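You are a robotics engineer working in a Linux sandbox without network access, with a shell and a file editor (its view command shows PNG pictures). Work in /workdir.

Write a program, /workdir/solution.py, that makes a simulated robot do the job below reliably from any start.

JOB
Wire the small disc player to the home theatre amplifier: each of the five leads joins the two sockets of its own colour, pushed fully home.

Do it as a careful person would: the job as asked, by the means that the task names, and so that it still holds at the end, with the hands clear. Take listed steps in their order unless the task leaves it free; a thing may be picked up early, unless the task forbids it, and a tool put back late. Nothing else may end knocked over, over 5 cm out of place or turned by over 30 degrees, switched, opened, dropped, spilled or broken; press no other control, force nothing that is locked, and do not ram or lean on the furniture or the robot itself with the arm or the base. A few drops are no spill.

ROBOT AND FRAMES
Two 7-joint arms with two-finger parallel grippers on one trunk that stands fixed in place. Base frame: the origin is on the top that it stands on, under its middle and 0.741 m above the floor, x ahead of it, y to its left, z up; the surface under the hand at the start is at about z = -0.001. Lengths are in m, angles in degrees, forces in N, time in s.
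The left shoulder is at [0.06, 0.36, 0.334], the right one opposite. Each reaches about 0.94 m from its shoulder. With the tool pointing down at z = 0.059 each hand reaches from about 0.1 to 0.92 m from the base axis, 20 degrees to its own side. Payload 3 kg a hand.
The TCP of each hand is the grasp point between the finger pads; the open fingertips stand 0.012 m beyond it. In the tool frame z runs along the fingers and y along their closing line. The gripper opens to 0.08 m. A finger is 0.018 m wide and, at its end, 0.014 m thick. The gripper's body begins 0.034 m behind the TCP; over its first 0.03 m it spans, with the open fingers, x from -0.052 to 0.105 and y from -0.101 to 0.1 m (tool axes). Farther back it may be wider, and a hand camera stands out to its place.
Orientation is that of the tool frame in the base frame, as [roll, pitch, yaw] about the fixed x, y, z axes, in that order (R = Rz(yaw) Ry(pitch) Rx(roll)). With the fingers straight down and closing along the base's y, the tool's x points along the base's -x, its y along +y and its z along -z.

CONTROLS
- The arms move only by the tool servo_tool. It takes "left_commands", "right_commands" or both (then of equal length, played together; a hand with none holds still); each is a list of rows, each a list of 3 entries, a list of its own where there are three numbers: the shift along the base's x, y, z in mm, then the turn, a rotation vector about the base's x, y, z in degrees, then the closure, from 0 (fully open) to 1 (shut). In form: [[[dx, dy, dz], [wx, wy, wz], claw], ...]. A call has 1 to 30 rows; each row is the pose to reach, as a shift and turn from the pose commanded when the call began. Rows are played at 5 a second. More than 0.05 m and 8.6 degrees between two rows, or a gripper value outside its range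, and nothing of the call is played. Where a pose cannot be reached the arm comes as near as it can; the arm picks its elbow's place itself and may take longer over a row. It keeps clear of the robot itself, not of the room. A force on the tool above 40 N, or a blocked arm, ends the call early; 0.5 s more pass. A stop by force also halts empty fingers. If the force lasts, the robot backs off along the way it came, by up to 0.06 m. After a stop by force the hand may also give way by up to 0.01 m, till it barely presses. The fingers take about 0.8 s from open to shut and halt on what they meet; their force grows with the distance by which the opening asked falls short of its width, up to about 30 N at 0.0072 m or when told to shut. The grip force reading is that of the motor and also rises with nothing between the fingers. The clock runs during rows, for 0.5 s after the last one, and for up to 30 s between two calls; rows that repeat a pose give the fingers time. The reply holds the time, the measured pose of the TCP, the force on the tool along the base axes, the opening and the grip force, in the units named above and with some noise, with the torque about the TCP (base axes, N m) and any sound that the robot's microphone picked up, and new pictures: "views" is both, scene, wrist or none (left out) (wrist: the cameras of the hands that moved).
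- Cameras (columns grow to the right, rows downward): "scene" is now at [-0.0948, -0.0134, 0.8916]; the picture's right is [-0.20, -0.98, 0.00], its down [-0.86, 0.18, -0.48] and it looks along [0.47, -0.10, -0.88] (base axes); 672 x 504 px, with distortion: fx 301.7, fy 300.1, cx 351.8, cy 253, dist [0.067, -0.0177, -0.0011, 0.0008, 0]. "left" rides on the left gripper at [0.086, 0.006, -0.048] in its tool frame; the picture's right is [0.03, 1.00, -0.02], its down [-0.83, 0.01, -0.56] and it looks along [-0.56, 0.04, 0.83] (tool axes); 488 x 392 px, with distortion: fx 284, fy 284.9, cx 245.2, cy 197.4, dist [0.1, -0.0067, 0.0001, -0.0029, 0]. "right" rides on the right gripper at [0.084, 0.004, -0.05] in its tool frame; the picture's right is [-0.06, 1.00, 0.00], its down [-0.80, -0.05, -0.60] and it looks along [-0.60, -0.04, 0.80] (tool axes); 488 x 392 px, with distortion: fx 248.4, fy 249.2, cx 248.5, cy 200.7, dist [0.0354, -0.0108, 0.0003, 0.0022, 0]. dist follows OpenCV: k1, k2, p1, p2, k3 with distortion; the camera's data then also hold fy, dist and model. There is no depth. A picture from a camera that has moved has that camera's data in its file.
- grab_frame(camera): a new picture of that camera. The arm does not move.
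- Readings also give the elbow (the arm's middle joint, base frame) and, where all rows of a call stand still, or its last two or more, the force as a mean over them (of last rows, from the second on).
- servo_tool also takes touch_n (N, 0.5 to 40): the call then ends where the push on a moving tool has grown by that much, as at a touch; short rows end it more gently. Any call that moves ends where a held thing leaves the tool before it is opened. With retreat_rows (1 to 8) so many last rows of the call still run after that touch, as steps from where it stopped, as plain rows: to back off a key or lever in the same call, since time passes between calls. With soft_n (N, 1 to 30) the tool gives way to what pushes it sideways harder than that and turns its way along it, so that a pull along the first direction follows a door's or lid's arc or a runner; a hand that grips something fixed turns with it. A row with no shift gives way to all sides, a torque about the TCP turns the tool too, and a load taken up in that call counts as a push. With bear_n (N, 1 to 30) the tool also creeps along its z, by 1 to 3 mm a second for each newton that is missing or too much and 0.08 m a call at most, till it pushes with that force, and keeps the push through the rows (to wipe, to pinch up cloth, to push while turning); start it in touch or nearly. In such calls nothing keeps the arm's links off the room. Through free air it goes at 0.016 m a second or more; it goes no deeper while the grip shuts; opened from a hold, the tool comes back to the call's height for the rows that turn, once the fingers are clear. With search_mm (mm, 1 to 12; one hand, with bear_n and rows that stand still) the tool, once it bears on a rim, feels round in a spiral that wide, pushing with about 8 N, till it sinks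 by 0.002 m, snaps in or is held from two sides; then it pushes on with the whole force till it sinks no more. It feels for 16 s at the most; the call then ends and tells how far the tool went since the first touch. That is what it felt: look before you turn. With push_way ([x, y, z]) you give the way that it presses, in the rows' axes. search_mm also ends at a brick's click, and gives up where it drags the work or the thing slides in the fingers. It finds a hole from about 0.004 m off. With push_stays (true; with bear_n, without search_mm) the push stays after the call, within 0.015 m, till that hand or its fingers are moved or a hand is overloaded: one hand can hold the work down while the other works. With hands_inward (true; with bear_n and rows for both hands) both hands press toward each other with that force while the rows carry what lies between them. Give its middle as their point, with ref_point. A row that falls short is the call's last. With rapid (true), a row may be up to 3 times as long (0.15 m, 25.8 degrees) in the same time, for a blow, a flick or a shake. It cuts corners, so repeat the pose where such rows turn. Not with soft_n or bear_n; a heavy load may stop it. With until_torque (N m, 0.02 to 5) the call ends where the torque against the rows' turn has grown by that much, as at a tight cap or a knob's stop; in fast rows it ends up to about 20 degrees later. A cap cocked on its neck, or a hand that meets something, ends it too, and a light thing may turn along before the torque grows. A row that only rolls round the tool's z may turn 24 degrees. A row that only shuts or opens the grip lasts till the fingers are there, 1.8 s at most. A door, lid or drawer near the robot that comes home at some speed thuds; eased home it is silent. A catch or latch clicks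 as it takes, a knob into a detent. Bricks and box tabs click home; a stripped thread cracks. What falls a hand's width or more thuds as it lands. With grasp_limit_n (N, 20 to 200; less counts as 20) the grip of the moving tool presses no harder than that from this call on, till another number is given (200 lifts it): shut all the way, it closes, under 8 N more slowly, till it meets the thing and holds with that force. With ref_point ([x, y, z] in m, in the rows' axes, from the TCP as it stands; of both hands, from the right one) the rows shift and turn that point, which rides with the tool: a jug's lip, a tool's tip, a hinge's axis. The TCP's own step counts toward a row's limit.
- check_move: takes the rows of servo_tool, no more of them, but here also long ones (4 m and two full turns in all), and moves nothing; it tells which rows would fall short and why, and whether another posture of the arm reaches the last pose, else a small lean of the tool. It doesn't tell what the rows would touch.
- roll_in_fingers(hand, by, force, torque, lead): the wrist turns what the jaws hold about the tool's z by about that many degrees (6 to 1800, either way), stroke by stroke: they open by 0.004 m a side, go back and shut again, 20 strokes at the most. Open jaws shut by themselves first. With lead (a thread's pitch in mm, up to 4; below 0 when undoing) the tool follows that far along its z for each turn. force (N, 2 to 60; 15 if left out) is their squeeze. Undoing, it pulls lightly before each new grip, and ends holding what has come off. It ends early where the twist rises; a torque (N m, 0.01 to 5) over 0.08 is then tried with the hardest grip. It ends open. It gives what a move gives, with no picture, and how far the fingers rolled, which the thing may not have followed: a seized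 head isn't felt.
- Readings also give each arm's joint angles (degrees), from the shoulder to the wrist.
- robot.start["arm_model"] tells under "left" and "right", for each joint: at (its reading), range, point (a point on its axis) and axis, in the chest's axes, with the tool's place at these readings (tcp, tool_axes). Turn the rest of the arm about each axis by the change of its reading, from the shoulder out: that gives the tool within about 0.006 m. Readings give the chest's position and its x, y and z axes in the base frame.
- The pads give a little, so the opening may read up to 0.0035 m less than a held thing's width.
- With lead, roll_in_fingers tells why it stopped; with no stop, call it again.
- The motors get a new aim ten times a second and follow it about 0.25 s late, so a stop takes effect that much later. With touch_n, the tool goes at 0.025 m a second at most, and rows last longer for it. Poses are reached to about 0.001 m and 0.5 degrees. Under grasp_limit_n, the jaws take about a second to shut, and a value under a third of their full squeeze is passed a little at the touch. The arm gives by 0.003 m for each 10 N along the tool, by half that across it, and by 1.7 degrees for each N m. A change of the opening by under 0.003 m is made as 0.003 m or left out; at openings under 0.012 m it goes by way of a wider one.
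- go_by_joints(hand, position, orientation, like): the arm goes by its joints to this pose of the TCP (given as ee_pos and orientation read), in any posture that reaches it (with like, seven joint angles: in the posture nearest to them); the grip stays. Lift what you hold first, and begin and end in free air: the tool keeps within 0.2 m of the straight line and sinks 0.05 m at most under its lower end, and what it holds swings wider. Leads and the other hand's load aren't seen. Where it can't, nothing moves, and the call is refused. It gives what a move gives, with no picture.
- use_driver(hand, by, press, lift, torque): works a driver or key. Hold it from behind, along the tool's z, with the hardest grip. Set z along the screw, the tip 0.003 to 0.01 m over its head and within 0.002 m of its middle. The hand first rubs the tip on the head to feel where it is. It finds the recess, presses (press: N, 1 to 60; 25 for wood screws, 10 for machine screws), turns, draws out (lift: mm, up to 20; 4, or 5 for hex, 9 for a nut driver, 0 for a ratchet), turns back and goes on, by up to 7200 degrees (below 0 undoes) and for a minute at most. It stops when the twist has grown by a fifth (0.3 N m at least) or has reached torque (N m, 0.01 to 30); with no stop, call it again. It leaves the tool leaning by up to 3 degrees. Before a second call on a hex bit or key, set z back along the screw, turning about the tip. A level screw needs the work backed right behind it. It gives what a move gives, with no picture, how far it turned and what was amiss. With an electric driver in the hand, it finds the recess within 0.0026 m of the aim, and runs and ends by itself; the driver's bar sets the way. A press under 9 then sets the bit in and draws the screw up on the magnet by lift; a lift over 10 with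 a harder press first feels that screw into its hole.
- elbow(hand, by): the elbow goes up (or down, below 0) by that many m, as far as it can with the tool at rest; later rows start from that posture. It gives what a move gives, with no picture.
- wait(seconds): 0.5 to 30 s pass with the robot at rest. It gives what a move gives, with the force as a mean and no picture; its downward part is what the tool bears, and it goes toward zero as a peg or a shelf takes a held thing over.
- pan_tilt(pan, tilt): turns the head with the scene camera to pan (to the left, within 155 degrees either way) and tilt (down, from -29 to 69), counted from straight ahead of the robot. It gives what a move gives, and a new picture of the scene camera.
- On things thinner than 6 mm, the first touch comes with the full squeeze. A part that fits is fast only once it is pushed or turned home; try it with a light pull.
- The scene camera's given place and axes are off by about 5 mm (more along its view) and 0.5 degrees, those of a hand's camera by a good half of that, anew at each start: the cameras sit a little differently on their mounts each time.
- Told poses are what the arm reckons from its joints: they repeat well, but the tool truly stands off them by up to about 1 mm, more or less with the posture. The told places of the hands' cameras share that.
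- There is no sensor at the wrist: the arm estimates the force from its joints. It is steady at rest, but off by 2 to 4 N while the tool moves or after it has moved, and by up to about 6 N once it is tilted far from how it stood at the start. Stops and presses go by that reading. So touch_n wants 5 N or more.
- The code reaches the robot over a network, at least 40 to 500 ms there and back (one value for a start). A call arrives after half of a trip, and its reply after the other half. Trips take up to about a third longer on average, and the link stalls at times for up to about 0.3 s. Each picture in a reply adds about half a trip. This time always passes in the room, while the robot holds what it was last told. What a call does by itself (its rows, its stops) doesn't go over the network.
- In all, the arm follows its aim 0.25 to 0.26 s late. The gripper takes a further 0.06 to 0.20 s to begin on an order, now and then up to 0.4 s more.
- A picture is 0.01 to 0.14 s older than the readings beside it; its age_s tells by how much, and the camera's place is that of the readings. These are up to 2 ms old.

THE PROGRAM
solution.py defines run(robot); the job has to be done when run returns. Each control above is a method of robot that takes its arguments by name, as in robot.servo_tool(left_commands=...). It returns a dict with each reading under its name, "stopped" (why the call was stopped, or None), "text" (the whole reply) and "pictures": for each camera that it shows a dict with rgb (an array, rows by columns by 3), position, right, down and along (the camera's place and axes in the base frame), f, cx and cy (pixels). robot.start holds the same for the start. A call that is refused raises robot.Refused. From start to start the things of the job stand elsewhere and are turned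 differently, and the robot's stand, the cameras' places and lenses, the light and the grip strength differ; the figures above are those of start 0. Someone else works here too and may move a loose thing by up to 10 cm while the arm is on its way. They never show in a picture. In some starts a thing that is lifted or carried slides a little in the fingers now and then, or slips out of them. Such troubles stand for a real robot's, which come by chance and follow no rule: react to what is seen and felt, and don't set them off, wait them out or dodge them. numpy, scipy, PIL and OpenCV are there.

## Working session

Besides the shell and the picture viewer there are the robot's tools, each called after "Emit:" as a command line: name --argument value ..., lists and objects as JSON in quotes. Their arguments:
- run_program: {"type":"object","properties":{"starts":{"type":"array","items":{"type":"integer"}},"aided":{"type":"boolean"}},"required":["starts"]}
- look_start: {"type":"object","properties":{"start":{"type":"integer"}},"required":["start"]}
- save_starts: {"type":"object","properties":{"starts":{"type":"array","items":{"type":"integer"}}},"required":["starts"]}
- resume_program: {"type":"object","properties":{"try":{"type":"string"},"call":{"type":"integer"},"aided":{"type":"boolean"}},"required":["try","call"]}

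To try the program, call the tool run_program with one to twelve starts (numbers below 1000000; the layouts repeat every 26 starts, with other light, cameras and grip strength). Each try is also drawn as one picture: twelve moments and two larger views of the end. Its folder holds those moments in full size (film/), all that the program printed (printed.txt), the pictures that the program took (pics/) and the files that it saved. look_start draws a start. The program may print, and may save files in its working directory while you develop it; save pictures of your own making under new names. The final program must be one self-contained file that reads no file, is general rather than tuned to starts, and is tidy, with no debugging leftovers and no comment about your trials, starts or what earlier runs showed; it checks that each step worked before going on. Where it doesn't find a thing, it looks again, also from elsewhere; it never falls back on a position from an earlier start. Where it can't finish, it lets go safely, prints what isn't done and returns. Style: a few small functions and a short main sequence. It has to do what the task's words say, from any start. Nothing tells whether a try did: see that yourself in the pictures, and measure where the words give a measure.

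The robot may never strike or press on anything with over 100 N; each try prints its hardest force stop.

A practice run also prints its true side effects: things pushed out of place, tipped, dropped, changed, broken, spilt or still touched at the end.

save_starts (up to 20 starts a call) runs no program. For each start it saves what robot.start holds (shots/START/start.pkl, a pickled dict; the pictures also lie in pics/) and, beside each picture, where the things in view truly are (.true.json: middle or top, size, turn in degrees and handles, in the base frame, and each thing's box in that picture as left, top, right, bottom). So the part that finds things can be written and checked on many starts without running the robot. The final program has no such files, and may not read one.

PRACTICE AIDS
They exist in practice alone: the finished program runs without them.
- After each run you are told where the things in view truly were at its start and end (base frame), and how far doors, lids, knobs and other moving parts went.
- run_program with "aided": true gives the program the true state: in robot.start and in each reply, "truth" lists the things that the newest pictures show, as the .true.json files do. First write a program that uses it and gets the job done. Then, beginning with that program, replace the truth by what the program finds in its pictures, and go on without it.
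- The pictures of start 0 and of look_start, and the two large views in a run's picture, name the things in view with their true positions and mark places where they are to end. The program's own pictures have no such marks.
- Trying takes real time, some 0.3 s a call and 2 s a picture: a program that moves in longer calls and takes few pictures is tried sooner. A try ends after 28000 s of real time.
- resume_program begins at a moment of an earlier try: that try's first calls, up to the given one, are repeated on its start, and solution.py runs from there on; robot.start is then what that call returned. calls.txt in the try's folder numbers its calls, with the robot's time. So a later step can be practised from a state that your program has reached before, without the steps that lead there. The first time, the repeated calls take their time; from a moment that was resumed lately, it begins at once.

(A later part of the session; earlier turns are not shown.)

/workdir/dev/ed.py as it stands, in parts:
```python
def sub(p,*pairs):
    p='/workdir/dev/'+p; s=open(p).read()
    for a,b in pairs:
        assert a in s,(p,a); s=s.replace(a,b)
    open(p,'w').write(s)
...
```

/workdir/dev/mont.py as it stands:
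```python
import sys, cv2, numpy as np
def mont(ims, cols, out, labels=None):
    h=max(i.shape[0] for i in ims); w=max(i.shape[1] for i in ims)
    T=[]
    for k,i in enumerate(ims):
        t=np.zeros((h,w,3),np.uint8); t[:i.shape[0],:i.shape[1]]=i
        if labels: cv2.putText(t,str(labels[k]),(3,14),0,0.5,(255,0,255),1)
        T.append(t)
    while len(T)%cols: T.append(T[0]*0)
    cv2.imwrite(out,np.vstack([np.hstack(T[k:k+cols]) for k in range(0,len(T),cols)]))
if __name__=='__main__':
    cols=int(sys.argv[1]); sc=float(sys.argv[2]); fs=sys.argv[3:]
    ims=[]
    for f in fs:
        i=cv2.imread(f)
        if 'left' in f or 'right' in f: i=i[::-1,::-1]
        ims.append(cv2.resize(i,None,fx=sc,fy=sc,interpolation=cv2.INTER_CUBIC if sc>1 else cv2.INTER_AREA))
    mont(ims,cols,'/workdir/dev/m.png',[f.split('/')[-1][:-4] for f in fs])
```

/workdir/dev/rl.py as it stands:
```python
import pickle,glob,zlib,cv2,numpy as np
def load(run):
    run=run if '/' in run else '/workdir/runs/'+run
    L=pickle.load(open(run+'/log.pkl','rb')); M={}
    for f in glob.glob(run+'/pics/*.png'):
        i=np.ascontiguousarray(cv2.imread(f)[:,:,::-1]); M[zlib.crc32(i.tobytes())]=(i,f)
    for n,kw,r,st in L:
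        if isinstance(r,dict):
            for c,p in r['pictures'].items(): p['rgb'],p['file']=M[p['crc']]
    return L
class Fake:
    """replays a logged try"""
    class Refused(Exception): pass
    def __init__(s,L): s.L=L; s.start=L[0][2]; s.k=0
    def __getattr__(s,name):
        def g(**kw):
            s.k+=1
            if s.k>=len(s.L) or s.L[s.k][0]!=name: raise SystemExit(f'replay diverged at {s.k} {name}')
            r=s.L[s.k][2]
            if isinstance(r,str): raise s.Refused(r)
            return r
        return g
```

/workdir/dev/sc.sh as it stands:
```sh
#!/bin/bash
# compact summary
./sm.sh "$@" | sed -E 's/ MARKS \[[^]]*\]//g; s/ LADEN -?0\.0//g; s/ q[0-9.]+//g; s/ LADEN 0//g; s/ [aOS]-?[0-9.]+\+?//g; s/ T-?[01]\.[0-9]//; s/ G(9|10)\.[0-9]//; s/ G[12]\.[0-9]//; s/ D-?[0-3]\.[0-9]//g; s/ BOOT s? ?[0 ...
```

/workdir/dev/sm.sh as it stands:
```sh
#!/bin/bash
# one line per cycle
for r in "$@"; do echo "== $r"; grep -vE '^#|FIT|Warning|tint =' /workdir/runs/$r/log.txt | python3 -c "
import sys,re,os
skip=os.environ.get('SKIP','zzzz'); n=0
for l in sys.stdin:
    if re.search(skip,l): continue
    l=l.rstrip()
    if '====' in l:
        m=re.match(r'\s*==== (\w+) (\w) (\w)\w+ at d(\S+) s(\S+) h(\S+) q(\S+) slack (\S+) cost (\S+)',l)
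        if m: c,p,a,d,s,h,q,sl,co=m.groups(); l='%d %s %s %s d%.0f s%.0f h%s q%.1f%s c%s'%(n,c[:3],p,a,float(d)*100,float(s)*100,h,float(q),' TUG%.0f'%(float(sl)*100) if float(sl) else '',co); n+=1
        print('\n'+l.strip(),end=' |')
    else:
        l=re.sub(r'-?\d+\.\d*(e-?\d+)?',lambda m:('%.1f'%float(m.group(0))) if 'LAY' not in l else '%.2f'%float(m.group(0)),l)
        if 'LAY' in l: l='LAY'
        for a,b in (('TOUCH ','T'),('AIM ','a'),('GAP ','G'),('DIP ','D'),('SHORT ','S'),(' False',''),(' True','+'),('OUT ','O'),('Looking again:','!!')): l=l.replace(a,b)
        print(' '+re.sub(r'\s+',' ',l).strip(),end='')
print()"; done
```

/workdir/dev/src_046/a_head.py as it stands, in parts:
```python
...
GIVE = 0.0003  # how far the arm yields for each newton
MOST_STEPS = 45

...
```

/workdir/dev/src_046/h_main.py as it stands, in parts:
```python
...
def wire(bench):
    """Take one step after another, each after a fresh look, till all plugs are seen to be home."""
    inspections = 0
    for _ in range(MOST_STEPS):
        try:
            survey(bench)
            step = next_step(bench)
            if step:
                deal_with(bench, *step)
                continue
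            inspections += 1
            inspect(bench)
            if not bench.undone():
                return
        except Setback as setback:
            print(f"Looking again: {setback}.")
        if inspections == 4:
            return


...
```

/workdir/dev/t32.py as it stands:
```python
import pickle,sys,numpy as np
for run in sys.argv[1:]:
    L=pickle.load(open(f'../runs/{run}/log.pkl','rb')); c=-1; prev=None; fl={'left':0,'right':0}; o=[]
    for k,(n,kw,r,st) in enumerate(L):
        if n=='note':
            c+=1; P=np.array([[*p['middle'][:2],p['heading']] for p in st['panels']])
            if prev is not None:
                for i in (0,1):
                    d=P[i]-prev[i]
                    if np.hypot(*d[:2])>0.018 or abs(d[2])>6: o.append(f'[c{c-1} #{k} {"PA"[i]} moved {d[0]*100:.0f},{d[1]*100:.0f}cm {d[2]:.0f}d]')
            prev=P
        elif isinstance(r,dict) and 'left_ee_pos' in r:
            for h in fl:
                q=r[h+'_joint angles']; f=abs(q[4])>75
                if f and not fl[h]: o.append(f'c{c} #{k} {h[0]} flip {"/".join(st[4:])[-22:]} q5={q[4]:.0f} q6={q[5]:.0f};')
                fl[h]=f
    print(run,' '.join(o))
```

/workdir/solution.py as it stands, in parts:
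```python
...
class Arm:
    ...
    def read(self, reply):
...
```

View /workdir/dev/m.png

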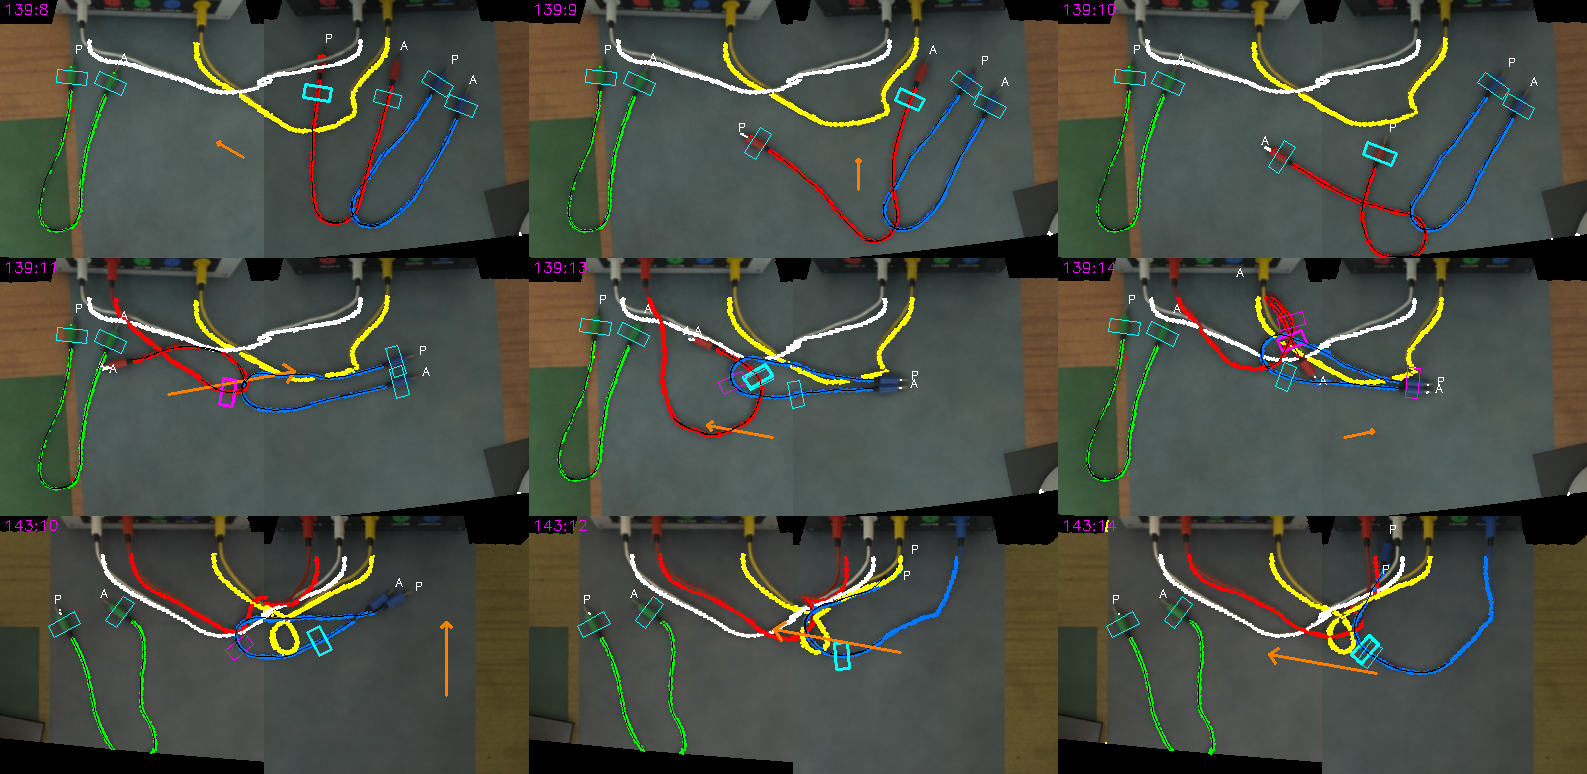

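Emit:
run_program --starts '[140,141,142,144,145,146,147,148,149,150,152,153]'

```text
start 140: the program ran to its end; ended at 1476 s after 823 calls; force stops 0; side effects: none; picture: runs/051_start140/film.png
truly, at the start (base frame, m): green signal lead middle [0.235, 0.15, -0.008]; green signal plug middle [0.326, 0.28, -0.004], turned 147.0 degrees; green signal plug middle [0.348, 0.15, -0.004], turned 147.0 degrees; white signal lead middle [0.231, 0.046, -0.008]; white signal plug middle [0.358, 0.084, -0.004], turned 94.0 degrees; white signal plug middle [0.362, 0.026, -0.004], turned 94.0 degrees; yellow signal lead middle [0.299, -0.001, -0.006]; yellow signal plug middle [0.425, 0.027, -0.004], turned 114.0 degrees; yellow signal plug middle [0.428, -0.006, -0.004], turned 92.0 degrees; red signal lead middle [0.3, -0.152, -0.005]; red signal plug middle [0.392, -0.077, -0.004], turned 131.0 degrees; red signal plug middle [0.44, -0.122, -0.004], turned 111.0 degrees; blue signal lead middle [0.289, -0.196, -0.008]; blue signal plug middle [0.407, -0.239, -0.004], turned 67.0 degrees; blue signal plug middle [0.406, -0.254, -0.004], turned 71.0 degrees; small disc player middle [0.575, 0.166, 0.024], turned -89.0 degrees
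truly, at the end (base frame, m): green signal lead middle [0.392, 0.001, 0.015]; green signal plug middle [0.487, 0.165, 0.03], turned 91.0 degrees; green signal plug middle [0.481, -0.169, 0.03], turned 90.0 degrees; white signal lead middle [0.394, 0.075, 0.008]; white signal plug middle [0.487, 0.241, 0.03], turned 91.0 degrees; white signal plug middle [0.48, -0.093, 0.03], turned 90.0 degrees; yellow signal lead middle [0.368, -0.02, 0.006]; yellow signal plug middle [0.487, 0.089, 0.03], turned 90.0 degrees; yellow signal plug middle [0.48, -0.131, 0.03], turned 91.0 degrees; red signal lead middle [0.383, 0.059, 0.01]; red signal plug middle [0.487, 0.203, 0.03], turned 91.0 degrees; red signal plug middle [0.479, -0.055, 0.03], turned 88.0 degrees; blue signal lead middle [0.393, -0.039, 0.015]; blue signal plug middle [0.487, 0.127, 0.03], turned 90.0 degrees; blue signal plug middle [0.482, -0.207, 0.03], turned 91.0 degrees; home theatre amplifier middle [0.582, -0.129, 0.038], turned -89.0 degrees
All ten plugs are home.

start 141: the program ran to its end; ended at 1553 s after 855 calls; force stops 0; side effects: none; picture: runs/051_start141/film.png
truly, at the start (base frame, m): green signal lead middle [0.313, 0.317, -0.005]; green signal plug middle [0.424, 0.353, -0.002], turned 75.0 degrees; green signal plug middle [0.451, 0.3, -0.002], turned 74.0 degrees; white signal lead middle [0.24, 0.173, -0.005]; white signal plug middle [0.368, 0.138, -0.002], turned 45.0 degrees; white signal plug middle [0.315, 0.053, -0.002], turned 55.0 degrees; yellow signal lead middle [0.322, -0.024, -0.005]; yellow signal plug middle [0.387, 0.086, -0.002], turned 165.0 degrees; yellow signal plug middle [0.464, -0.006, -0.002], turned 120.0 degrees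; red signal lead middle [0.252, -0.1, -0.005]; red signal plug middle [0.379, -0.089, -0.002], turned 83.0 degrees; red signal plug middle [0.374, -0.15, -0.002], turned 62.0 degrees; blue signal lead middle [0.336, -0.254, -0.005]; blue signal plug middle [0.414, -0.176, -0.002], turned 99.0 degrees; blue signal plug middle [0.475, -0.21, -0.002], turned 124.0 degrees; small disc player middle [0.552, 0.186, 0.026], turned -108.0 degrees
truly, at the end (base frame, m): green signal lead middle [0.41, 0.031, 0.024]; green signal plug middle [0.462, 0.21, 0.032], turned 74.0 degrees; green signal plug middle [0.499, -0.154, 0.032], turned 91.0 degrees; white signal lead middle [0.414, 0.105, 0.026]; white signal plug middle [0.483, 0.282, 0.032], turned 74.0 degrees; white signal plug middle [0.497, -0.08, 0.032], turned 91.0 degrees; yellow signal lead middle [0.366, 0.007, 0.006]; yellow signal plug middle [0.44, 0.138, 0.032], turned 74.0 degrees; yellow signal plug middle [0.498, -0.117, 0.032], turned 91.0 degrees; red signal lead middle [0.384, 0.103, 0.011]; red signal plug middle [0.472, 0.246, 0.032], turned 74.0 degrees; red signal plug middle [0.496, -0.042, 0.032], turned 91.0 degrees; blue signal lead middle [0.409, -0.008, 0.022]; blue signal plug middle [0.5, -0.192, 0.032], turned -89.0 degrees; blue signal plug middle [0.451, 0.174, 0.032], turned -106.0 degrees; small disc player middle [0.558, 0.182, 0.026], turned -106.0 degrees
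All ten plugs are home.

start 142: the program ran to its end; ended at 1637 s after 929 calls; force stops 0; side effects: none; picture: runs/051_start142/film.png
truly, at the start (base frame, m): green signal lead middle [0.281, 0.238, 0.002]; green signal plug middle [0.424, 0.186, 0.005], turned 65.0 degrees; green signal plug middle [0.361, 0.181, 0.005], turned 88.0 degrees; white signal lead middle [0.232, 0.148, 0.002]; white signal plug middle [0.376, 0.139, 0.005], turned 81.0 degrees; white signal plug middle [0.326, 0.064, 0.005], turned 63.0 degrees; yellow signal lead middle [0.269, -0.026, 0.002]; yellow signal plug middle [0.387, -0.027, 0.005], turned 94.0 degrees; yellow signal plug middle [0.4, -0.07, 0.005], turned 74.0 degrees; red signal lead middle [0.239, -0.142, 0.003]; red signal plug middle [0.354, -0.089, 0.005], turned 119.0 degrees; red signal plug middle [0.375, -0.148, 0.005], turned 93.0 degrees; blue signal lead middle [0.298, -0.209, 0.002]; blue signal plug middle [0.423, -0.248, 0.005], turned 76.0 degrees; blue signal plug middle [0.392, -0.303, 0.005], turned 47.0 degrees; home theatre amplifier middle [0.546, -0.195, 0.047], turned -98.0 degrees
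truly, at the end (base frame, m): green signal lead middle [0.369, -0.044, 0.02]; green signal plug middle [0.483, 0.104, 0.039], turned 84.0 degrees; green signal plug middle [0.441, -0.218, 0.039], turned 81.0 degrees; white signal lead middle [0.379, 0.032, 0.02]; white signal plug middle [0.491, 0.179, 0.039], turned 84.0 degrees; white signal plug middle [0.452, -0.143, 0.039], turned 81.0 degrees; yellow signal lead middle [0.346, -0.056, 0.013]; yellow signal plug middle [0.474, 0.03, 0.039], turned 84.0 degrees; yellow signal plug middle [0.447, -0.181, 0.039], turned 81.0 degrees; red signal lead middle [0.361, 0.03, 0.018]; red signal plug middle [0.487, 0.142, 0.039], turned 84.0 degrees; red signal plug middle [0.458, -0.106, 0.039], turned 82.0 degrees; blue signal lead middle [0.364, -0.082, 0.022]; blue signal plug middle [0.436, -0.255, 0.039], turned -99.0 degrees; blue signal plug middle [0.479, 0.067, 0.039], turned -96.0 degrees; home theatre amplifier middle [0.546, -0.196, 0.047], turned -98.0 degrees
All ten plugs are home.

start 144: the program ran to its end; ended at 1161 s after 702 calls; force stops 1, the hardest at 40 N; side effects: none; picture: runs/051_start144/film.png
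truly, at the start (base frame, m): green signal lead middle [0.307, 0.299, 0.001]; green signal plug middle [0.435, 0.271, 0.004], turned 82.0 degrees; green signal plug middle [0.368, 0.201, 0.004], turned 12.0 degrees; white signal lead middle [0.284, 0.1, 0.001]; white signal plug middle [0.414, 0.117, 0.004], turned 85.0 degrees; white signal plug middle [0.409, 0.059, 0.004], turned 83.0 degrees; yellow signal lead middle [0.31, 0.072, 0.003]; yellow signal plug middle [0.394, -0.024, 0.004], turned 36.0 degrees; yellow signal plug middle [0.356, -0.043, 0.004], turned 48.0 degrees; red signal lead middle [0.279, -0.079, 0.001]; red signal plug middle [0.452, -0.093, 0.004], turned 86.0 degrees; red signal plug middle [0.331, -0.145, 0.004], turned 84.0 degrees; blue signal lead middle [0.248, -0.207, 0.001]; blue signal plug middle [0.358, -0.25, 0.004], turned 42.0 degrees; blue signal plug middle [0.331, -0.315, 0.004], turned 18.0 degrees; small disc player middle [0.583, 0.123, 0.031], turned -90.0 degrees
truly, at the end (base frame, m): green signal lead middle [0.416, -0.024, 0.02]; green signal plug middle [0.525, 0.137, 0.038], turned 82.0 degrees; green signal plug middle [0.471, -0.209, 0.038], turned 83.0 degrees; white signal lead middle [0.428, 0.043, 0.018]; white signal plug middle [0.536, 0.21, 0.038], turned 82.0 degrees; white signal plug middle [0.479, -0.135, 0.038], turned 84.0 degrees; yellow signal lead middle [0.393, -0.022, 0.013]; yellow signal plug middle [0.514, 0.063, 0.037], turned 82.0 degrees; yellow signal plug middle [0.475, -0.172, 0.037], turned 83.0 degrees; red signal lead middle [0.415, 0.032, 0.015]; red signal plug middle [0.531, 0.174, 0.038], turned 82.0 degrees; red signal plug middle [0.483, -0.098, 0.038], turned 84.0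 degrees; blue signal lead middle [0.41, -0.062, 0.02]; blue signal plug middle [0.52, 0.1, 0.038], turned 81.0 degrees; blue signal plug middle [0.468, -0.246, 0.038], turned 84.0 degrees; home theatre amplifier middle [0.574, -0.182, 0.045], turned -96.0 degrees
All ten plugs are home.

start 145: the program ran to its end; ended at 2197 s after 1188 calls; force stops 0; side effects: none; picture: runs/051_start145/film.png
truly, at the start (base frame, m): green signal lead middle [0.274, -0.015, -0.004]; green signal plug middle [0.362, 0.086, -0.001], turned 126.0 degrees; green signal plug middle [0.395, 0.037, -0.001], turned 126.0 degrees; white signal lead middle [0.284, -0.097, -0.003]; white signal plug middle [0.396, -0.031, -0.001], turned 111.0 degrees; white signal plug middle [0.42, -0.084, -0.001], turned 105.0 degrees; yellow signal lead middle [0.293, -0.148, -0.005]; yellow signal plug middle [0.428, -0.131, -0.001], turned 93.0 degrees; yellow signal plug middle [0.416, -0.188, -0.001], turned 85.0 degrees; red signal lead middle [0.354, -0.292, -0.005]; red signal plug middle [0.457, -0.233, -0.001], turned 90.0 degrees; red signal plug middle [0.499, -0.312, -0.001], turned 69.0 degrees; blue signal lead middle [0.422, -0.525, -0.005]; blue signal plug middle [0.467, -0.426, -0.001], turned 129.0 degrees; blue signal plug middle [0.545, -0.435, -0.001], turned 119.0 degrees; small disc player middle [0.57, -0.007, 0.028], turned -77.0 degrees
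truly, at the end (base frame, m): green signal lead middle [0.428, -0.209, 0.039]; green signal plug middle [0.541, -0.352, 0.035], turned -80.0 degrees; green signal plug middle [0.467, -0.031, 0.035], turned 103.0 degrees; white signal lead middle [0.395, -0.131, 0.012]; white signal plug middle [0.449, 0.047, 0.035], turned 104.0 degrees; white signal plug middle [0.522, -0.274, 0.035], turned 103.0 degrees; yellow signal lead middle [0.395, -0.239, 0.009]; yellow signal plug middle [0.485, -0.108, 0.035], turned 103.0 degrees; yellow signal plug middle [0.532, -0.313, 0.035], turned 103.0 degrees; red signal lead middle [0.412, -0.159, 0.04]; red signal plug middle [0.458, 0.008, 0.035], turned -77.0 degrees; red signal plug middle [0.514, -0.235, 0.035], turned 103.0 degrees; blue signal lead middle [0.429, -0.258, 0.018]; blue signal plug middle [0.476, -0.069, 0.035], turned 103.0 degrees; blue signal plug middle [0.55, -0.391, 0.035], turned 103.0 degrees; home theatre amplifier middle [0.635, -0.289, 0.043], turned -77.0 degrees
All ten plugs are home.

start 146: the program ran to its end; ended at 1410 s after 738 calls; force stops 0; side effects: none; picture: runs/051_start146/film.png
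truly, at the start (base frame, m): green signal lead middle [0.22, 0.195, -0.005]; green signal plug middle [0.353, 0.183, -0.002], turned 53.0 degrees; green signal plug middle [0.322, 0.122, -0.002], turned 97.0 degrees; white signal lead middle [0.239, 0.022, -0.005]; white signal plug middle [0.368, 0.094, -0.002], turned 115.0 degrees; white signal plug middle [0.362, -0.013, -0.002], turned 95.0 degrees; yellow signal lead middle [0.265, -0.123, -0.005]; yellow signal plug middle [0.392, -0.131, -0.002], turned 104.0 degrees; yellow signal plug middle [0.388, -0.154, -0.002], turned 91.0 degrees; red signal lead middle [0.326, -0.195, -0.005]; red signal plug middle [0.458, -0.165, -0.002], turned 83.0 degrees; red signal plug middle [0.451, -0.223, -0.002], turned 82.0 degrees; blue signal lead middle [0.298, -0.313, -0.005]; blue signal plug middle [0.427, -0.282, -0.002], turned 102.0 degrees; blue signal plug middle [0.421, -0.38, -0.002], turned 71.0 degrees; small disc player middle [0.529, 0.113, 0.026], turned -95.0 degrees
truly, at the end (base frame, m): green signal lead middle [0.419, -0.082, 0.016]; green signal plug middle [0.478, 0.099, 0.033], turned 101.0 degrees; green signal plug middle [0.536, -0.235, 0.032], turned 100.0 degrees; white signal lead middle [0.407, -0.007, 0.011]; white signal plug middle [0.465, 0.173, 0.033], turned 101.0 degrees; white signal plug middle [0.523, -0.161, 0.033], turned 99.0 degrees; yellow signal lead middle [0.403, -0.115, 0.01]; yellow signal plug middle [0.491, 0.025, 0.032], turned 100.0 degrees; yellow signal plug middle [0.529, -0.198, 0.032], turned 100.0 degrees; red signal lead middle [0.389, -0.018, 0.012]; red signal plug middle [0.471, 0.136, 0.033], turned 100.0 degrees; red signal plug middle [0.517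, -0.123, 0.033], turned 100.0 degrees; blue signal lead middle [0.425, -0.121, 0.015]; blue signal plug middle [0.485, 0.062, 0.033], turned 101.0 degrees; blue signal plug middle [0.542, -0.272, 0.033], turned 99.0 degrees; home theatre amplifier middle [0.629, -0.181, 0.04], turned -80.0 degrees
All ten plugs are home.

start 147: the program ran to its end; ended at 1689 s after 834 calls; force stops 0; side effects: none; picture: runs/051_start147/film.png
truly, at the start (base frame, m): green signal lead middle [0.275, 0.364, -0.004]; green signal plug middle [0.403, 0.328, -0.001], turned 62.0 degrees; green signal plug middle [0.376, 0.277, -0.001], turned 62.0 degrees; white signal lead middle [0.306, 0.198, -0.004]; white signal plug middle [0.423, 0.132, -0.001], turned 51.0 degrees; white signal plug middle [0.392, 0.102, -0.001], turned 43.0 degrees; yellow signal lead middle [0.336, -0.06, -0.003]; yellow signal plug middle [0.416, 0.066, -0.001], turned 151.0 degrees; yellow signal plug middle [0.435, -0.015, -0.001], turned 155.0 degrees; red signal lead middle [0.259, -0.143, -0.003]; red signal plug middle [0.359, -0.077, -0.001], turned 122.0 degrees; red signal plug middle [0.4, -0.119, -0.001], turned 105.0 degrees; blue signal lead middle [0.272, -0.179, -0.004]; blue signal plug middle [0.406, -0.191, -0.001], turned 71.0 degrees; blue signal plug middle [0.386, -0.246, -0.001], turned 71.0 degrees; small disc player middle [0.551, 0.191, 0.028], turned -86.0 degrees
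truly, at the end (base frame, m): green signal lead middle [0.368, 0.012, 0.018]; green signal plug middle [0.469, -0.144, 0.035], turned -86.0 degrees; green signal plug middle [0.449, 0.184, 0.035], turned -86.0 degrees; white signal lead middle [0.362, 0.092, 0.012]; white signal plug middle [0.444, 0.262, 0.035], turned 94.0 degrees; white signal plug middle [0.464, -0.066, 0.035], turned 94.0 degrees; yellow signal lead middle [0.347, -0.004, 0.007]; yellow signal plug middle [0.455, 0.105, 0.035], turned 94.0 degrees; yellow signal plug middle [0.467, -0.105, 0.035], turned 94.0 degrees; red signal lead middle [0.369, 0.095, 0.018]; red signal plug middle [0.446, 0.223, 0.035], turned -85.0 degrees; red signal plug middle [0.461, -0.027, 0.035], turned -86.0 degrees; blue signal lead middle [0.368, -0.027, 0.016]; blue signal plug middle [0.452, 0.144, 0.034], turned 95.0 degrees; blue signal plug middle [0.472, -0.183, 0.035], turned 94.0 degrees; home theatre amplifier middle [0.571, -0.098, 0.043], turned -86.0 degrees
All ten plugs are home.

start 148: the program ran to its end; ended at 1224 s after 661 calls; force stops 0; side effects: none; picture: runs/051_start148/film.png
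truly, at the start (base frame, m): green signal lead middle [0.208, 0.217, -0.001]; green signal plug middle [0.308, 0.289, 0.002], turned 135.0 degrees; green signal plug middle [0.328, 0.159, 0.002], turned 39.0 degrees; white signal lead middle [0.231, -0.056, 0.0]; white signal plug middle [0.32, 0.04, 0.002], turned 122.0 degrees; white signal plug middle [0.356, -0.007, 0.002], turned 123.0 degrees; yellow signal lead middle [0.274, -0.073, -0.001]; yellow signal plug middle [0.403, -0.048, 0.002], turned 90.0 degrees; yellow signal plug middle [0.403, -0.107, 0.002], turned 89.0 degrees; red signal lead middle [0.308, -0.217, 0.0]; red signal plug middle [0.422, -0.163, 0.002], turned 123.0 degrees; red signal plug middle [0.441, -0.201, 0.002], turned 105.0 degrees; blue signal lead middle [0.345, -0.267, -0.001]; blue signal plug middle [0.476, -0.277, 0.002], turned 91.0 degrees; blue signal plug middle [0.469, -0.293, 0.002], turned 86.0 degrees; small disc player middle [0.567, 0.104, 0.03], turned -77.0 degrees
truly, at the end (base frame, m): green signal lead middle [0.405, -0.082, 0.018]; green signal plug middle [0.479, 0.089, 0.036], turned 100.0 degrees; green signal plug middle [0.526, -0.221, 0.036], turned 98.0 degrees; white signal lead middle [0.394, -0.006, 0.016]; white signal plug middle [0.466, 0.165, 0.036], turned 100.0 degrees; white signal plug middle [0.515, -0.145, 0.036], turned 98.0 degrees; yellow signal lead middle [0.389, -0.102, 0.011]; yellow signal plug middle [0.492, 0.014, 0.036], turned 100.0 degrees; yellow signal plug middle [0.521, -0.183, 0.036], turned 98.0 degrees; red signal lead middle [0.379, -0.008, 0.015]; red signal plug middle [0.472, 0.127, 0.036], turned 100.0 degrees; red signal plug middle [0.51, -0.107, 0.036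], turned 98.0 degrees; blue signal lead middle [0.411, -0.116, 0.019]; blue signal plug middle [0.485, 0.052, 0.036], turned 99.0 degrees; blue signal plug middle [0.531, -0.259, 0.036], turned 98.0 degrees; home theatre amplifier middle [0.622, -0.169, 0.044], turned -82.0 degrees
All ten plugs are home.

start 149: the program ran to its end; ended at 1382 s after 783 calls; force stops 0; side effects: none; picture: runs/051_start149/film.png
truly, at the start (base frame, m): green signal lead middle [0.181, 0.182, -0.001]; green signal plug middle [0.27, 0.216, 0.002], turned 74.0 degrees; green signal plug middle [0.339, 0.142, 0.002], turned 80.0 degrees; white signal lead middle [0.221, 0.021, 0.0]; white signal plug middle [0.328, 0.075, 0.002], turned 86.0 degrees; white signal plug middle [0.359, -0.051, 0.002], turned 61.0 degrees; yellow signal lead middle [0.265, 0.031, -0.001]; yellow signal plug middle [0.397, 0.099, 0.002], turned 127.0 degrees; yellow signal plug middle [0.368, 0.027, 0.002], turned 129.0 degrees; red signal lead middle [0.209, -0.14, 0.0]; red signal plug middle [0.343, -0.109, 0.002], turned 90.0 degrees; red signal plug middle [0.332, -0.154, 0.002], turned 100.0 degrees; blue signal lead middle [0.211, -0.181, -0.001]; blue signal plug middle [0.338, -0.208, 0.002], turned 67.0 degrees; blue signal plug middle [0.321, -0.255, 0.002], turned 69.0 degrees; small disc player middle [0.528, 0.159, 0.029], turned -90.0 degrees
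truly, at the end (base frame, m): green signal lead middle [0.352, -0.008, 0.021]; green signal plug middle [0.454, 0.163, 0.036], turned 89.0 degrees; green signal plug middle [0.412, -0.191, 0.036], turned 90.0 degrees; white signal lead middle [0.354, 0.066, 0.015]; white signal plug middle [0.456, 0.237, 0.036], turned 89.0 degrees; white signal plug middle [0.412, -0.116, 0.036], turned 89.0 degrees; yellow signal lead middle [0.321, -0.021, 0.011]; yellow signal plug middle [0.452, 0.089, 0.036], turned 89.0 degrees; yellow signal plug middle [0.412, -0.153, 0.035], turned 90.0 degrees; red signal lead middle [0.333, 0.069, 0.015]; red signal plug middle [0.455, 0.2, 0.036], turned 88.0 degrees; red signal plug middle [0.412, -0.079, 0.036], turned -90.0 degrees; blue signal lead middle [0.35, -0.046, 0.02]; blue signal plug middle [0.453, 0.126, 0.036], turned 89.0 degrees; blue signal plug middle [0.411, -0.228, 0.036], turned 89.0 degrees; home theatre amplifier middle [0.511, -0.154, 0.043], turned -90.0 degrees
All ten plugs are home.

start 150: the program ran to its end; ended at 1552 s after 974 calls; force stops 1, the hardest at 40 N; side effects: none; picture: runs/051_start150/film.png
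truly, at the start (base frame, m): green signal lead middle [0.246, 0.204, -0.005]; green signal plug middle [0.373, 0.239, -0.002], turned 93.0 degrees; green signal plug middle [0.376, 0.181, -0.002], turned 93.0 degrees; white signal lead middle [0.189, 0.069, -0.005]; white signal plug middle [0.297, 0.102, -0.002], turned 89.0 degrees; white signal plug middle [0.327, 0.096, -0.002], turned 107.0 degrees; yellow signal lead middle [0.268, 0.008, -0.005]; yellow signal plug middle [0.403, -0.013, -0.002], turned 70.0 degrees; yellow signal plug middle [0.381, -0.028, -0.002], turned 84.0 degrees; red signal lead middle [0.27, -0.226, -0.005]; red signal plug middle [0.34, -0.118, -0.002], turned 130.0 degrees; red signal plug middle [0.362, -0.143, -0.002], turned 170.0 degrees; blue signal lead middle [0.383, -0.358, -0.005]; blue signal plug middle [0.4, -0.26, -0.002], turned 151.0 degrees; blue signal plug middle [0.483, -0.241, -0.002], turned 157.0 degrees; home theatre amplifier middle [0.569, -0.117, 0.039], turned -79.0 degrees
truly, at the end (base frame, m): green signal lead middle [0.394, -0.016, 0.022]; green signal plug middle [0.436, 0.156, 0.032], turned -80.0 degrees; green signal plug middle [0.487, -0.167, 0.032], turned -81.0 degrees; white signal lead middle [0.36, 0.053, 0.01]; white signal plug middle [0.424, 0.229, 0.032], turned 100.0 degrees; white signal plug middle [0.475, -0.094, 0.032], turned 98.0 degrees; yellow signal lead middle [0.351, -0.043, 0.007]; yellow signal plug middle [0.447, 0.082, 0.032], turned 99.0 degrees; yellow signal plug middle [0.481, -0.131, 0.032], turned 99.0 degrees; red signal lead middle [0.345, 0.047, 0.012]; red signal plug middle [0.43, 0.193, 0.032], turned 99.0 degrees; red signal plug middle [0.47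, -0.057, 0.032], turned -81.0 degrees; blue signal lead middle [0.375, -0.054, 0.016]; blue signal plug middle [0.442, 0.119, 0.032], turned 99.0 degrees; blue signal plug middle [0.493, -0.204, 0.032], turned 99.0 degrees; home theatre amplifier middle [0.58, -0.115, 0.039], turned -81.0 degrees
All ten plugs are home.

start 152: the program ran to its end; ended at 1384 s after 865 calls; force stops 0; side effects: none; picture: runs/051_start152/film.png
truly, at the start (base frame, m): green signal lead middle [0.211, 0.122, 0.001]; green signal plug middle [0.291, 0.15, 0.003], turned 58.0 degrees; green signal plug middle [0.366, 0.061, 0.003], turned 79.0 degrees; white signal lead middle [0.28, 0.044, 0.0]; white signal plug middle [0.403, 0.092, 0.003], turned 98.0 degrees; white signal plug middle [0.412, 0.035, 0.003], turned 98.0 degrees; yellow signal lead middle [0.297, -0.109, 0.0]; yellow signal plug middle [0.391, -0.02, 0.003], turned 129.0 degrees; yellow signal plug middle [0.415, -0.055, 0.003], turned 109.0 degrees; red signal lead middle [0.271, -0.258, 0.0]; red signal plug middle [0.372, -0.164, 0.003], turned 151.0 degrees; red signal plug middle [0.345, -0.181, 0.004], turned 158.0 degrees; blue signal lead middle [0.329, -0.326, 0.0]; blue signal plug middle [0.457, -0.232, 0.003], turned 140.0 degrees; blue signal plug middle [0.417, -0.314, 0.003], turned 139.0 degrees; small disc player middle [0.556, 0.112, 0.031], turned -85.0 degrees
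truly, at the end (base frame, m): green signal lead middle [0.378, -0.068, 0.024]; green signal plug middle [0.459, 0.105, 0.038], turned 95.0 degrees; green signal plug middle [0.467, -0.242, 0.038], turned 99.0 degrees; white signal lead middle [0.371, 0.0, 0.021]; white signal plug middle [0.453, 0.18, 0.037], turned 95.0 degrees; white signal plug middle [0.453, -0.168, 0.037], turned 99.0 degrees; yellow signal lead middle [0.352, -0.09, 0.014]; yellow signal plug middle [0.461, -0.205, 0.037], turned -81.0 degrees; yellow signal plug middle [0.465, 0.03, 0.037], turned -85.0 degrees; red signal lead middle [0.354, -0.011, 0.017]; red signal plug middle [0.456, 0.143, 0.037], turned 95.0 degrees; red signal plug middle [0.448, -0.131, 0.038], turned 99.0 degrees; blue signal lead middle [0.382, -0.11, 0.026]; blue signal plug middle [0.462, 0.068, 0.038], turned 97.0 degrees; blue signal plug middle [0.473, -0.28, 0.038], turned 99.0 degrees; home theatre amplifier middle [0.56, -0.189, 0.045], turned -80.0 degrees
All ten plugs are home.

start 153: the program ran to its end; ended at 1145 s after 727 calls; force stops 0; side effects: none; picture: runs/051_start153/film.png
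truly, at the start (base frame, m): green signal lead middle [0.292, 0.238, 0.0]; green signal plug middle [0.417, 0.238, 0.003], turned 68.0 degrees; green signal plug middle [0.416, 0.214, 0.003], turned 79.0 degrees; white signal lead middle [0.319, 0.142, 0.0]; white signal plug middle [0.419, 0.128, 0.003], turned 38.0 degrees; white signal plug middle [0.433, 0.042, 0.003], turned 37.0 degrees; yellow signal lead middle [0.301, -0.011, 0.0]; yellow signal plug middle [0.402, 0.042, 0.003], turned 88.0 degrees; yellow signal plug middle [0.444, -0.002, 0.003], turned 117.0 degrees; red signal lead middle [0.259, -0.11, 0.0]; red signal plug middle [0.401, -0.102, 0.003], turned 85.0 degrees; red signal plug middle [0.366, -0.17, 0.003], turned 63.0 degrees; blue signal lead middle [0.258, -0.192, 0.0]; blue signal plug middle [0.325, -0.25, 0.003], turned 27.0 degrees; blue signal plug middle [0.4, -0.236, 0.003], turned 70.0 degrees; small disc player middle [0.579, 0.114, 0.03], turned -94.0 degrees
truly, at the end (base frame, m): green signal lead middle [0.398, -0.011, 0.019]; green signal plug middle [0.522, 0.133, 0.037], turned 80.0 degrees; green signal plug middle [0.444, -0.205, 0.037], turned 75.0 degrees; white signal lead middle [0.415, 0.055, 0.017]; white signal plug middle [0.535, 0.206, 0.037], turned 80.0 degrees; white signal plug middle [0.462, -0.133, 0.037], turned 75.0 degrees; yellow signal lead middle [0.371, -0.029, 0.011]; yellow signal plug middle [0.508, 0.06, 0.037], turned 80.0 degrees; yellow signal plug middle [0.453, -0.169, 0.037], turned 75.0 degrees; red signal lead middle [0.429, 0.048, 0.023]; red signal plug middle [0.528, 0.17, 0.037], turned -100.0 degrees; red signal plug middle [0.472, -0.097, 0.037], turned -105.0 degrees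; blue signal lead middle [0.389, -0.053, 0.02]; blue signal plug middle [0.515, 0.097, 0.037], turned 80.0 degrees; blue signal plug middle [0.435, -0.24, 0.037], turned 75.0 degrees; home theatre amplifier middle [0.549, -0.193, 0.044], turned -104.0 degrees
All ten plugs are home.
```

```bash
cd /workdir/dev; ./sc.sh 051_start145 051_start150 051_start146 2>&1 | cut -c1-2000; cat > t43.py <<'E'
# unusual stops, sounds and step counts
import rl,glob,re,sys
for d in sorted(sum((glob.glob('/workdir/runs/'+p) for p in sys.argv[1:]),[])):
    L=rl.load(d.split('/')[-1]); print(d[-3:],'steps',sum(x[0]=='note' for x in L),end='; ')
    for k,(n,kw,r,st) in enumerate(L):
        if not isinstance(r,dict): continue
        w='/'.join([x for x in st if x not in('run','_run','wire','deal_with','<genexpr>','move','g')][-2:])
        if r.get('stopped') and 'as much as was asked' not in r['stopped']:
            print(k,w,re.sub(r'\(the readings.*|; the commanded.*|the force on the tool','',r['stopped'])[8:],end='; ')
        for s in('thud','pop','crack'):
            if s in (r.get('heard') or ''): print(k,w,s,end='; ')
    print()
E
python3 t43.py '051*' '046*'; python3 t32.py 051_start146 051_start144
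```

```text
== 051_start145;;0 yel A r d10 s0 h-19 c0.8 ;1 yel P r d7 s6 h26 c0.6 ;2 whi P r d8 s16 h9 c0.5 ;3 whi A r d7 s10 h-1 c0.6 ;4 red P l d6 s-5 h-13 TUG7 c3.1HALF LAY;5 red A l d3 s-17 h-4 TUG19 c4.9 LAY;6 red P l d23 s-3 h144 TUG10 c4.0 LAY;7 red P r d23 s28 h129 c0.5 ;8 red A l d14 s1 h-57 TUG15 c3.6 LAY;9 red A l d16 s2 h-11 TUG5 c3.2 LAY;10 red A l d20 s4 h-67 TUG4 c3.4 RISE 12.0 RISE 24.0 G0.0 LADEN -1.0 !! notalone.;11 red A l d27 s3 h-79 TUG4 c3.9 RISE 12.0 LAY;12 red A l d24 s8 h-78 c0.8 D10.5;13 gre A l d10 s29 h90 TUG4 c5.1HALF K50 LAY;14 gre A r d5 s27 h60 TUG21 c5.6HALF LAY;15 gre P r d15 s-12 h100 TUG4 c4.1 T2.6 G3.4 LAY;16 gre A r d21 s20 h108 TUG4 c4.4HALF LAY;17 gre P r d8 s-1 h-2 c5.7 T11.5 !! beside.;18 gre A l d8 s1 h21 TUG15 c6.6 LAY;19 blu P r d10 s-24 h28 c0.6HALF O? LAY;20 blu A r d3 s-26 h-27 TUG4 c3.7 K25 LAY;21 blu A r d10 s-28 h-18 c0.6 ;22 blu P r d11 s-6 h42 c0.8 D-14.0 LAY !! plug sits askew in the fingers.;23 blu P l d21 s7 h-24 c0.7 ;24 gre P r d14 s-20 h-75 c5.8 O? T10.5 !! beside.;25 gre P l d15 s-21 h-70 TUG18 c8.2HALF LAY;26 gre P l d25 s-10 h-78 c0.7 ;27 gre A l d30 s-6 h-163 TUG4 c2.6 REFUSED go_by_joints it found no way there; nothing moved LAY LADEN 1.0;28 gre A l d24 s12 h-153 TUG28 c6.7 LAY;29 gre A l d16 s-0 h-113 TUG4 c9.1 T3.4 G3.4 LAY;30 gre A l d21 s2 h-110 TUG4 c3.9 LAY;31 gre A l d21 s2 h-102 TUG6 c6.0 K-50 T3.7 !! another.;32 gre A l d25 s3 h-137 TUG4 c4.7 LAY;33 gre A r d17 s-13 h-100 c0.9 ;==== inspect All ten plugs are home.;
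== 051_start150;;0 yel P l d6 s-1 h-31 TUG5 c2.7 LAY;1 yel P r d10 s4 h-4 c0.6 ;2 yel A r d9 s-3 h-22 c0.7 ;3 whi P r d15 s12 h-12 TUG4 c2.8 LAY;4 whi P r d16 s22 h53 TUG6 c3.1 LAY;5 whi P r d15 s23 h65 c0.6 ;6 whi A l d8 s9 h-17 c0.7 B;7 red P l d15 s-11 h27 c0.9HALF LAY;8 red A l d11 s-14 h-9 TUG6 c3.3 LAY;9 red A l d20 s-17 h-75 c0.7 BOOT p 5.7;10 red P r d20 s11 h78 c0.6 ;11 gre A r d7 s18 h-5 TUG5 c2.9HALF LAY;12 gre P r d6 s24 h23 TUG4 c3.1 LAY;13 gre P r d16 s18 h13 c0.6 ;14 gre A l d24 s2 h-128 c0.7 D-5.5 LAY !! plug sits askew in the fingers.;15 gre A l d19 s-18 h-79 c0.7 ;16 blu P r d11 s-26 h51 c0.9HALF LAY;17 blu A l d5 s-24 h-9 c0.7 BOOT p 5.5;18 blu P l d13 s-12 h20 TUG4 c3.0 LAY;19 blu P l d17 s-12 h42 TUG4 c3.6 LAY;20 blu P l d20 s-11 h40 TUG4 c4.5 LAY;21 blu P r d25 s4 h89 c0.7 D5.0;==== inspect All ten plugs are home.;
== 051_start146;;0 yel P l d10 s-9 h12 TUG10 c3.1 LAY;1 yel P r d17 s-2 h19 c0.8 B B B B;2 yel A l d14 s-8 h-33 TUG4 c2.6 LAY;3 yel A r d13 s-4 h-35 c0.7 ;4 whi P r d12 s17 h14 c0.6 ;5 whi A l d14 s6 h-49 c0.7 ;6 red P l d8 s-10 h-14 TUG4 c2.8HALF LAY TAUT;7 red P l d8 s-12 h-35 TUG14 c4.2HALF LAY;8 red P r d16 s14 h-6 c0.6 ;9 red A l d17 s-5 h-72 TUG6 c2.7 LAY;10 red A l d27 s-5 h-105 c0.7 ;11 blu P l d13 s-22 h2 c0.8HALF LAY;12 blu A r d16 s-30 h-34 c1.0 ;13 blu P r d15 s-13 h59 c0.8 ;14 gre A r d16 s20 h-3 c0.6HALF LAY;15 gre P r d12 s26 h3 c0.6 ;16 gre A l d24 s4 h-65 c0.8 ;==== inspect All ten plugs are home.
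130 steps 21; 16 survey/raise_hands in row 4 (left hand): the arm was blocked (arm near the other arm); 586 survey/raise_hands in row 4 (right hand): the arm was blocked (forearm on something outside); 
131 steps 16; 481 raise_hands/swing (left hand):  passed its limit at 64 N ; 
132 steps 16; 
133 steps 16; 
134 steps 33; 
135 steps 25; 
136 steps 20; 
137 steps 23; 326 survey/raise_hands thud; 647 park/swing thud; 
138 steps 18; 
139 steps 26; 
143 steps 21; 613 pick_up/press in row 16 (right hand):  passed its limit at 40 N ; 
151 steps 19; 
140 steps 20; 
141 steps 21; 
142 steps 24; 407 insert/reach in row 1 (right hand): the held thing left the tool; 407 insert/reach thud; 
144 steps 16; 251 push_from_behind/push in row 3 (right hand):  passed its limit at 40 N ; 
145 steps 34; 417 shed_cable thud; 
146 steps 17; 
147 steps 22; 
148 steps 16; 
149 steps 19; 
150 steps 22; 703 pick_up/press in row 16 (left hand):  passed its limit at 40 N ; 
152 steps 22; 
153 steps 17; 
051_start146 c1 #61 r flip ith/pick_up/reach/move q5=-105 q6=13; [c1 #160 P moved 5,-2cm 15d] c12 #529 r flip ith/pick_up/reach/move q5=-92 q6=4; c12 #543 r flip with/insert/reach/move q5=-88 q6=8; c13 #584 r flip ith/pick_up/reach/move q5=103 q6=15; c16 #701 l flip ith/pick_up/reach/move q5=-88 q6=-1;
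051_start144 [c4 #266 P moved 2,2cm -12d] c10 #460 l flip ith/pick_up/reach/move q5=100 q6=16; c10 #466 l flip ay_down/<genexpr>/move q5=101 q6=1; c15 #659 r flip ith/pick_up/reach/move q5=94 q6=21;
```

```bash
cd /workdir/dev && python3 t10.py 051_start145:13,14,15,16,17,24,27,28,29 2>&1 | tail -3
```

```text
145:13 green 5.1 True left 180 1+0s | 145:14 green 5.1 True right 0 1+0s | 145:15 green 3.7 False right 0 1+0s | 145:16 green 2.9 True right 0 1+0s | 145:17 green 4.1 False left 0 1+0s | 145:24 green 5.0 True left 0 1+0s | 145:27 green 2.6 False left 0 1+0s | 145:28 green 6.0 False left 0 1+0s | 145:29 green 8.1 False left 0 1+0s | 
```

View /workdir/dev/m.png

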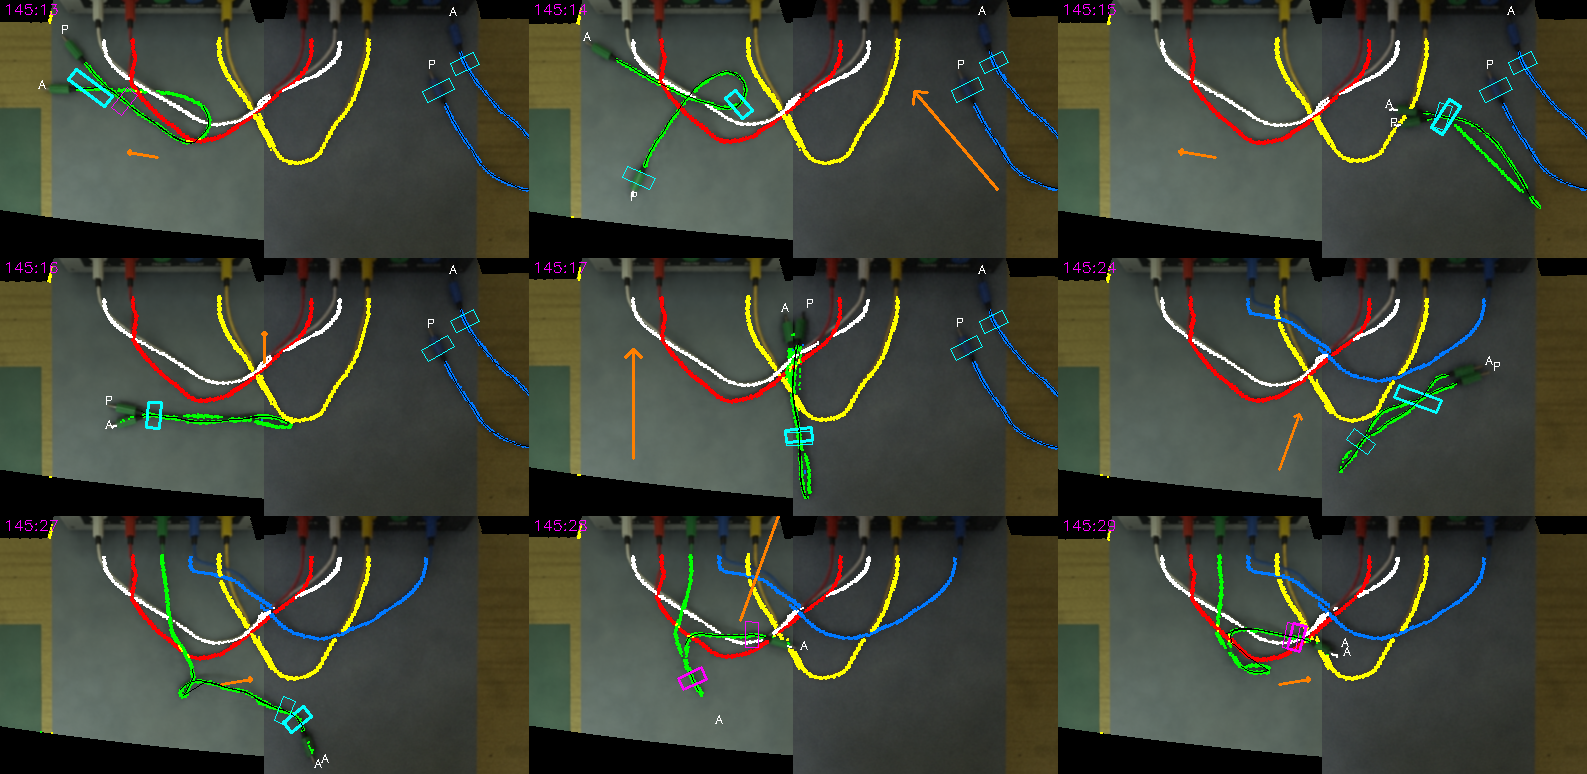

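```bash
cd /workdir/dev && cp -r src src_051 && python3 - <<'E'
from ed import *
sub('src/a_head.py',('MOST_STEPS = 45','MOST_STEPS = 60'))
sub('src/h_main.py',('''        except Setback as setback:
            print(f"Looking''','''        except (Setback, bench.robot.Refused) as setback:
            print(f"Looking'''),('''    except Setback as setback:
        print(f"Stopping''','''    except (Setback, robot.Refused) as setback:
        print(f"Stopping'''))
E
./build.sh; cd ..; wc -l solution.py; awk 'length>120{print FILENAME": "FNR": "length}' solution.py; python3 -m pyflakes solution.py 2>&1 | head; grep -n "print(\|open(\|import " solution.py; grep -n "#" solution.py | grep -v -- "-----" | cut -c1-170; python3 - <<'E'
import ast,re
s=open('/workdir/solution.py').read(); t=ast.parse(s)
names=set()
for n in ast.walk(t):
    if isinstance(n,(ast.FunctionDef,ast.ClassDef)): names.add(n.name)
for n in t.body:
    if isinstance(n,ast.Assign):
        for x in ast.walk(n.targets[0]):
            if isinstance(x,ast.Name): names.add(x.id)
print('unused',[n for n in names if len(re.findall(r'\b'+n+r'\b',s))<2])
print(sorted([(n.end_lineno-n.lineno+1,n.name) for n in ast.walk(t) if isinstance(n,ast.FunctionDef)])[-6:])
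E
```

```text
1226 solution.py
python3.13: No module named pyflakes
10:import itertools
11:from dataclasses import dataclass, field
13:import cv2
14:import numpy as np
15:from scipy import ndimage
16:from scipy.optimize import linear_sum_assignment
17:from scipy.spatial import cKDTree
18:from scipy.spatial.transform import Rotation
1212:            print(f"Looking again: {setback}.")
1224:        print(f"Stopping: {setback}.")
1226:    print(f"Leads that are not done: {', '.join(undone)}." if undone else "All ten plugs are home.")
25:# A plug, along its axis from the middle of its coloured body.
31:# A plug whose cable holds its tail up sits off its usual place in the fingers, by this times the sine of its dip.
34:# A box, roughly; the spacing and height of its sockets are measured.
39:# The robot. Leaning ahead keeps the hand's body off the boxes and its camera off the bench.
44:GIVE = 0.0003  # how far the arm yields for each newton
601:        if arm.wrist_flipped and arm.position[2] < bench.top + 0.2:  # it will swing wide, and can rise only leaning
699:# Points on the fingers, the body and the camera of a hand, in tool axes.
704:MOST_SLACK = 0.18  # a longer tail than this does not lie down straight
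717:    about: float = 0.0  # 180 where the hand faces away from the plug
718:    skew: float = 0.0  # how far the hand is turned off the cable's course
989:        if not arm.holding:  # the cable may stand clear of the top
unused ['BODY_RADIUS', 'run']
[(20, 'tangle_costs'), (21, 'next_step'), (22, 'possible_grips'), (29, 'spot_panels'), (30, 'insert'), (30, 'pick_up')]
```

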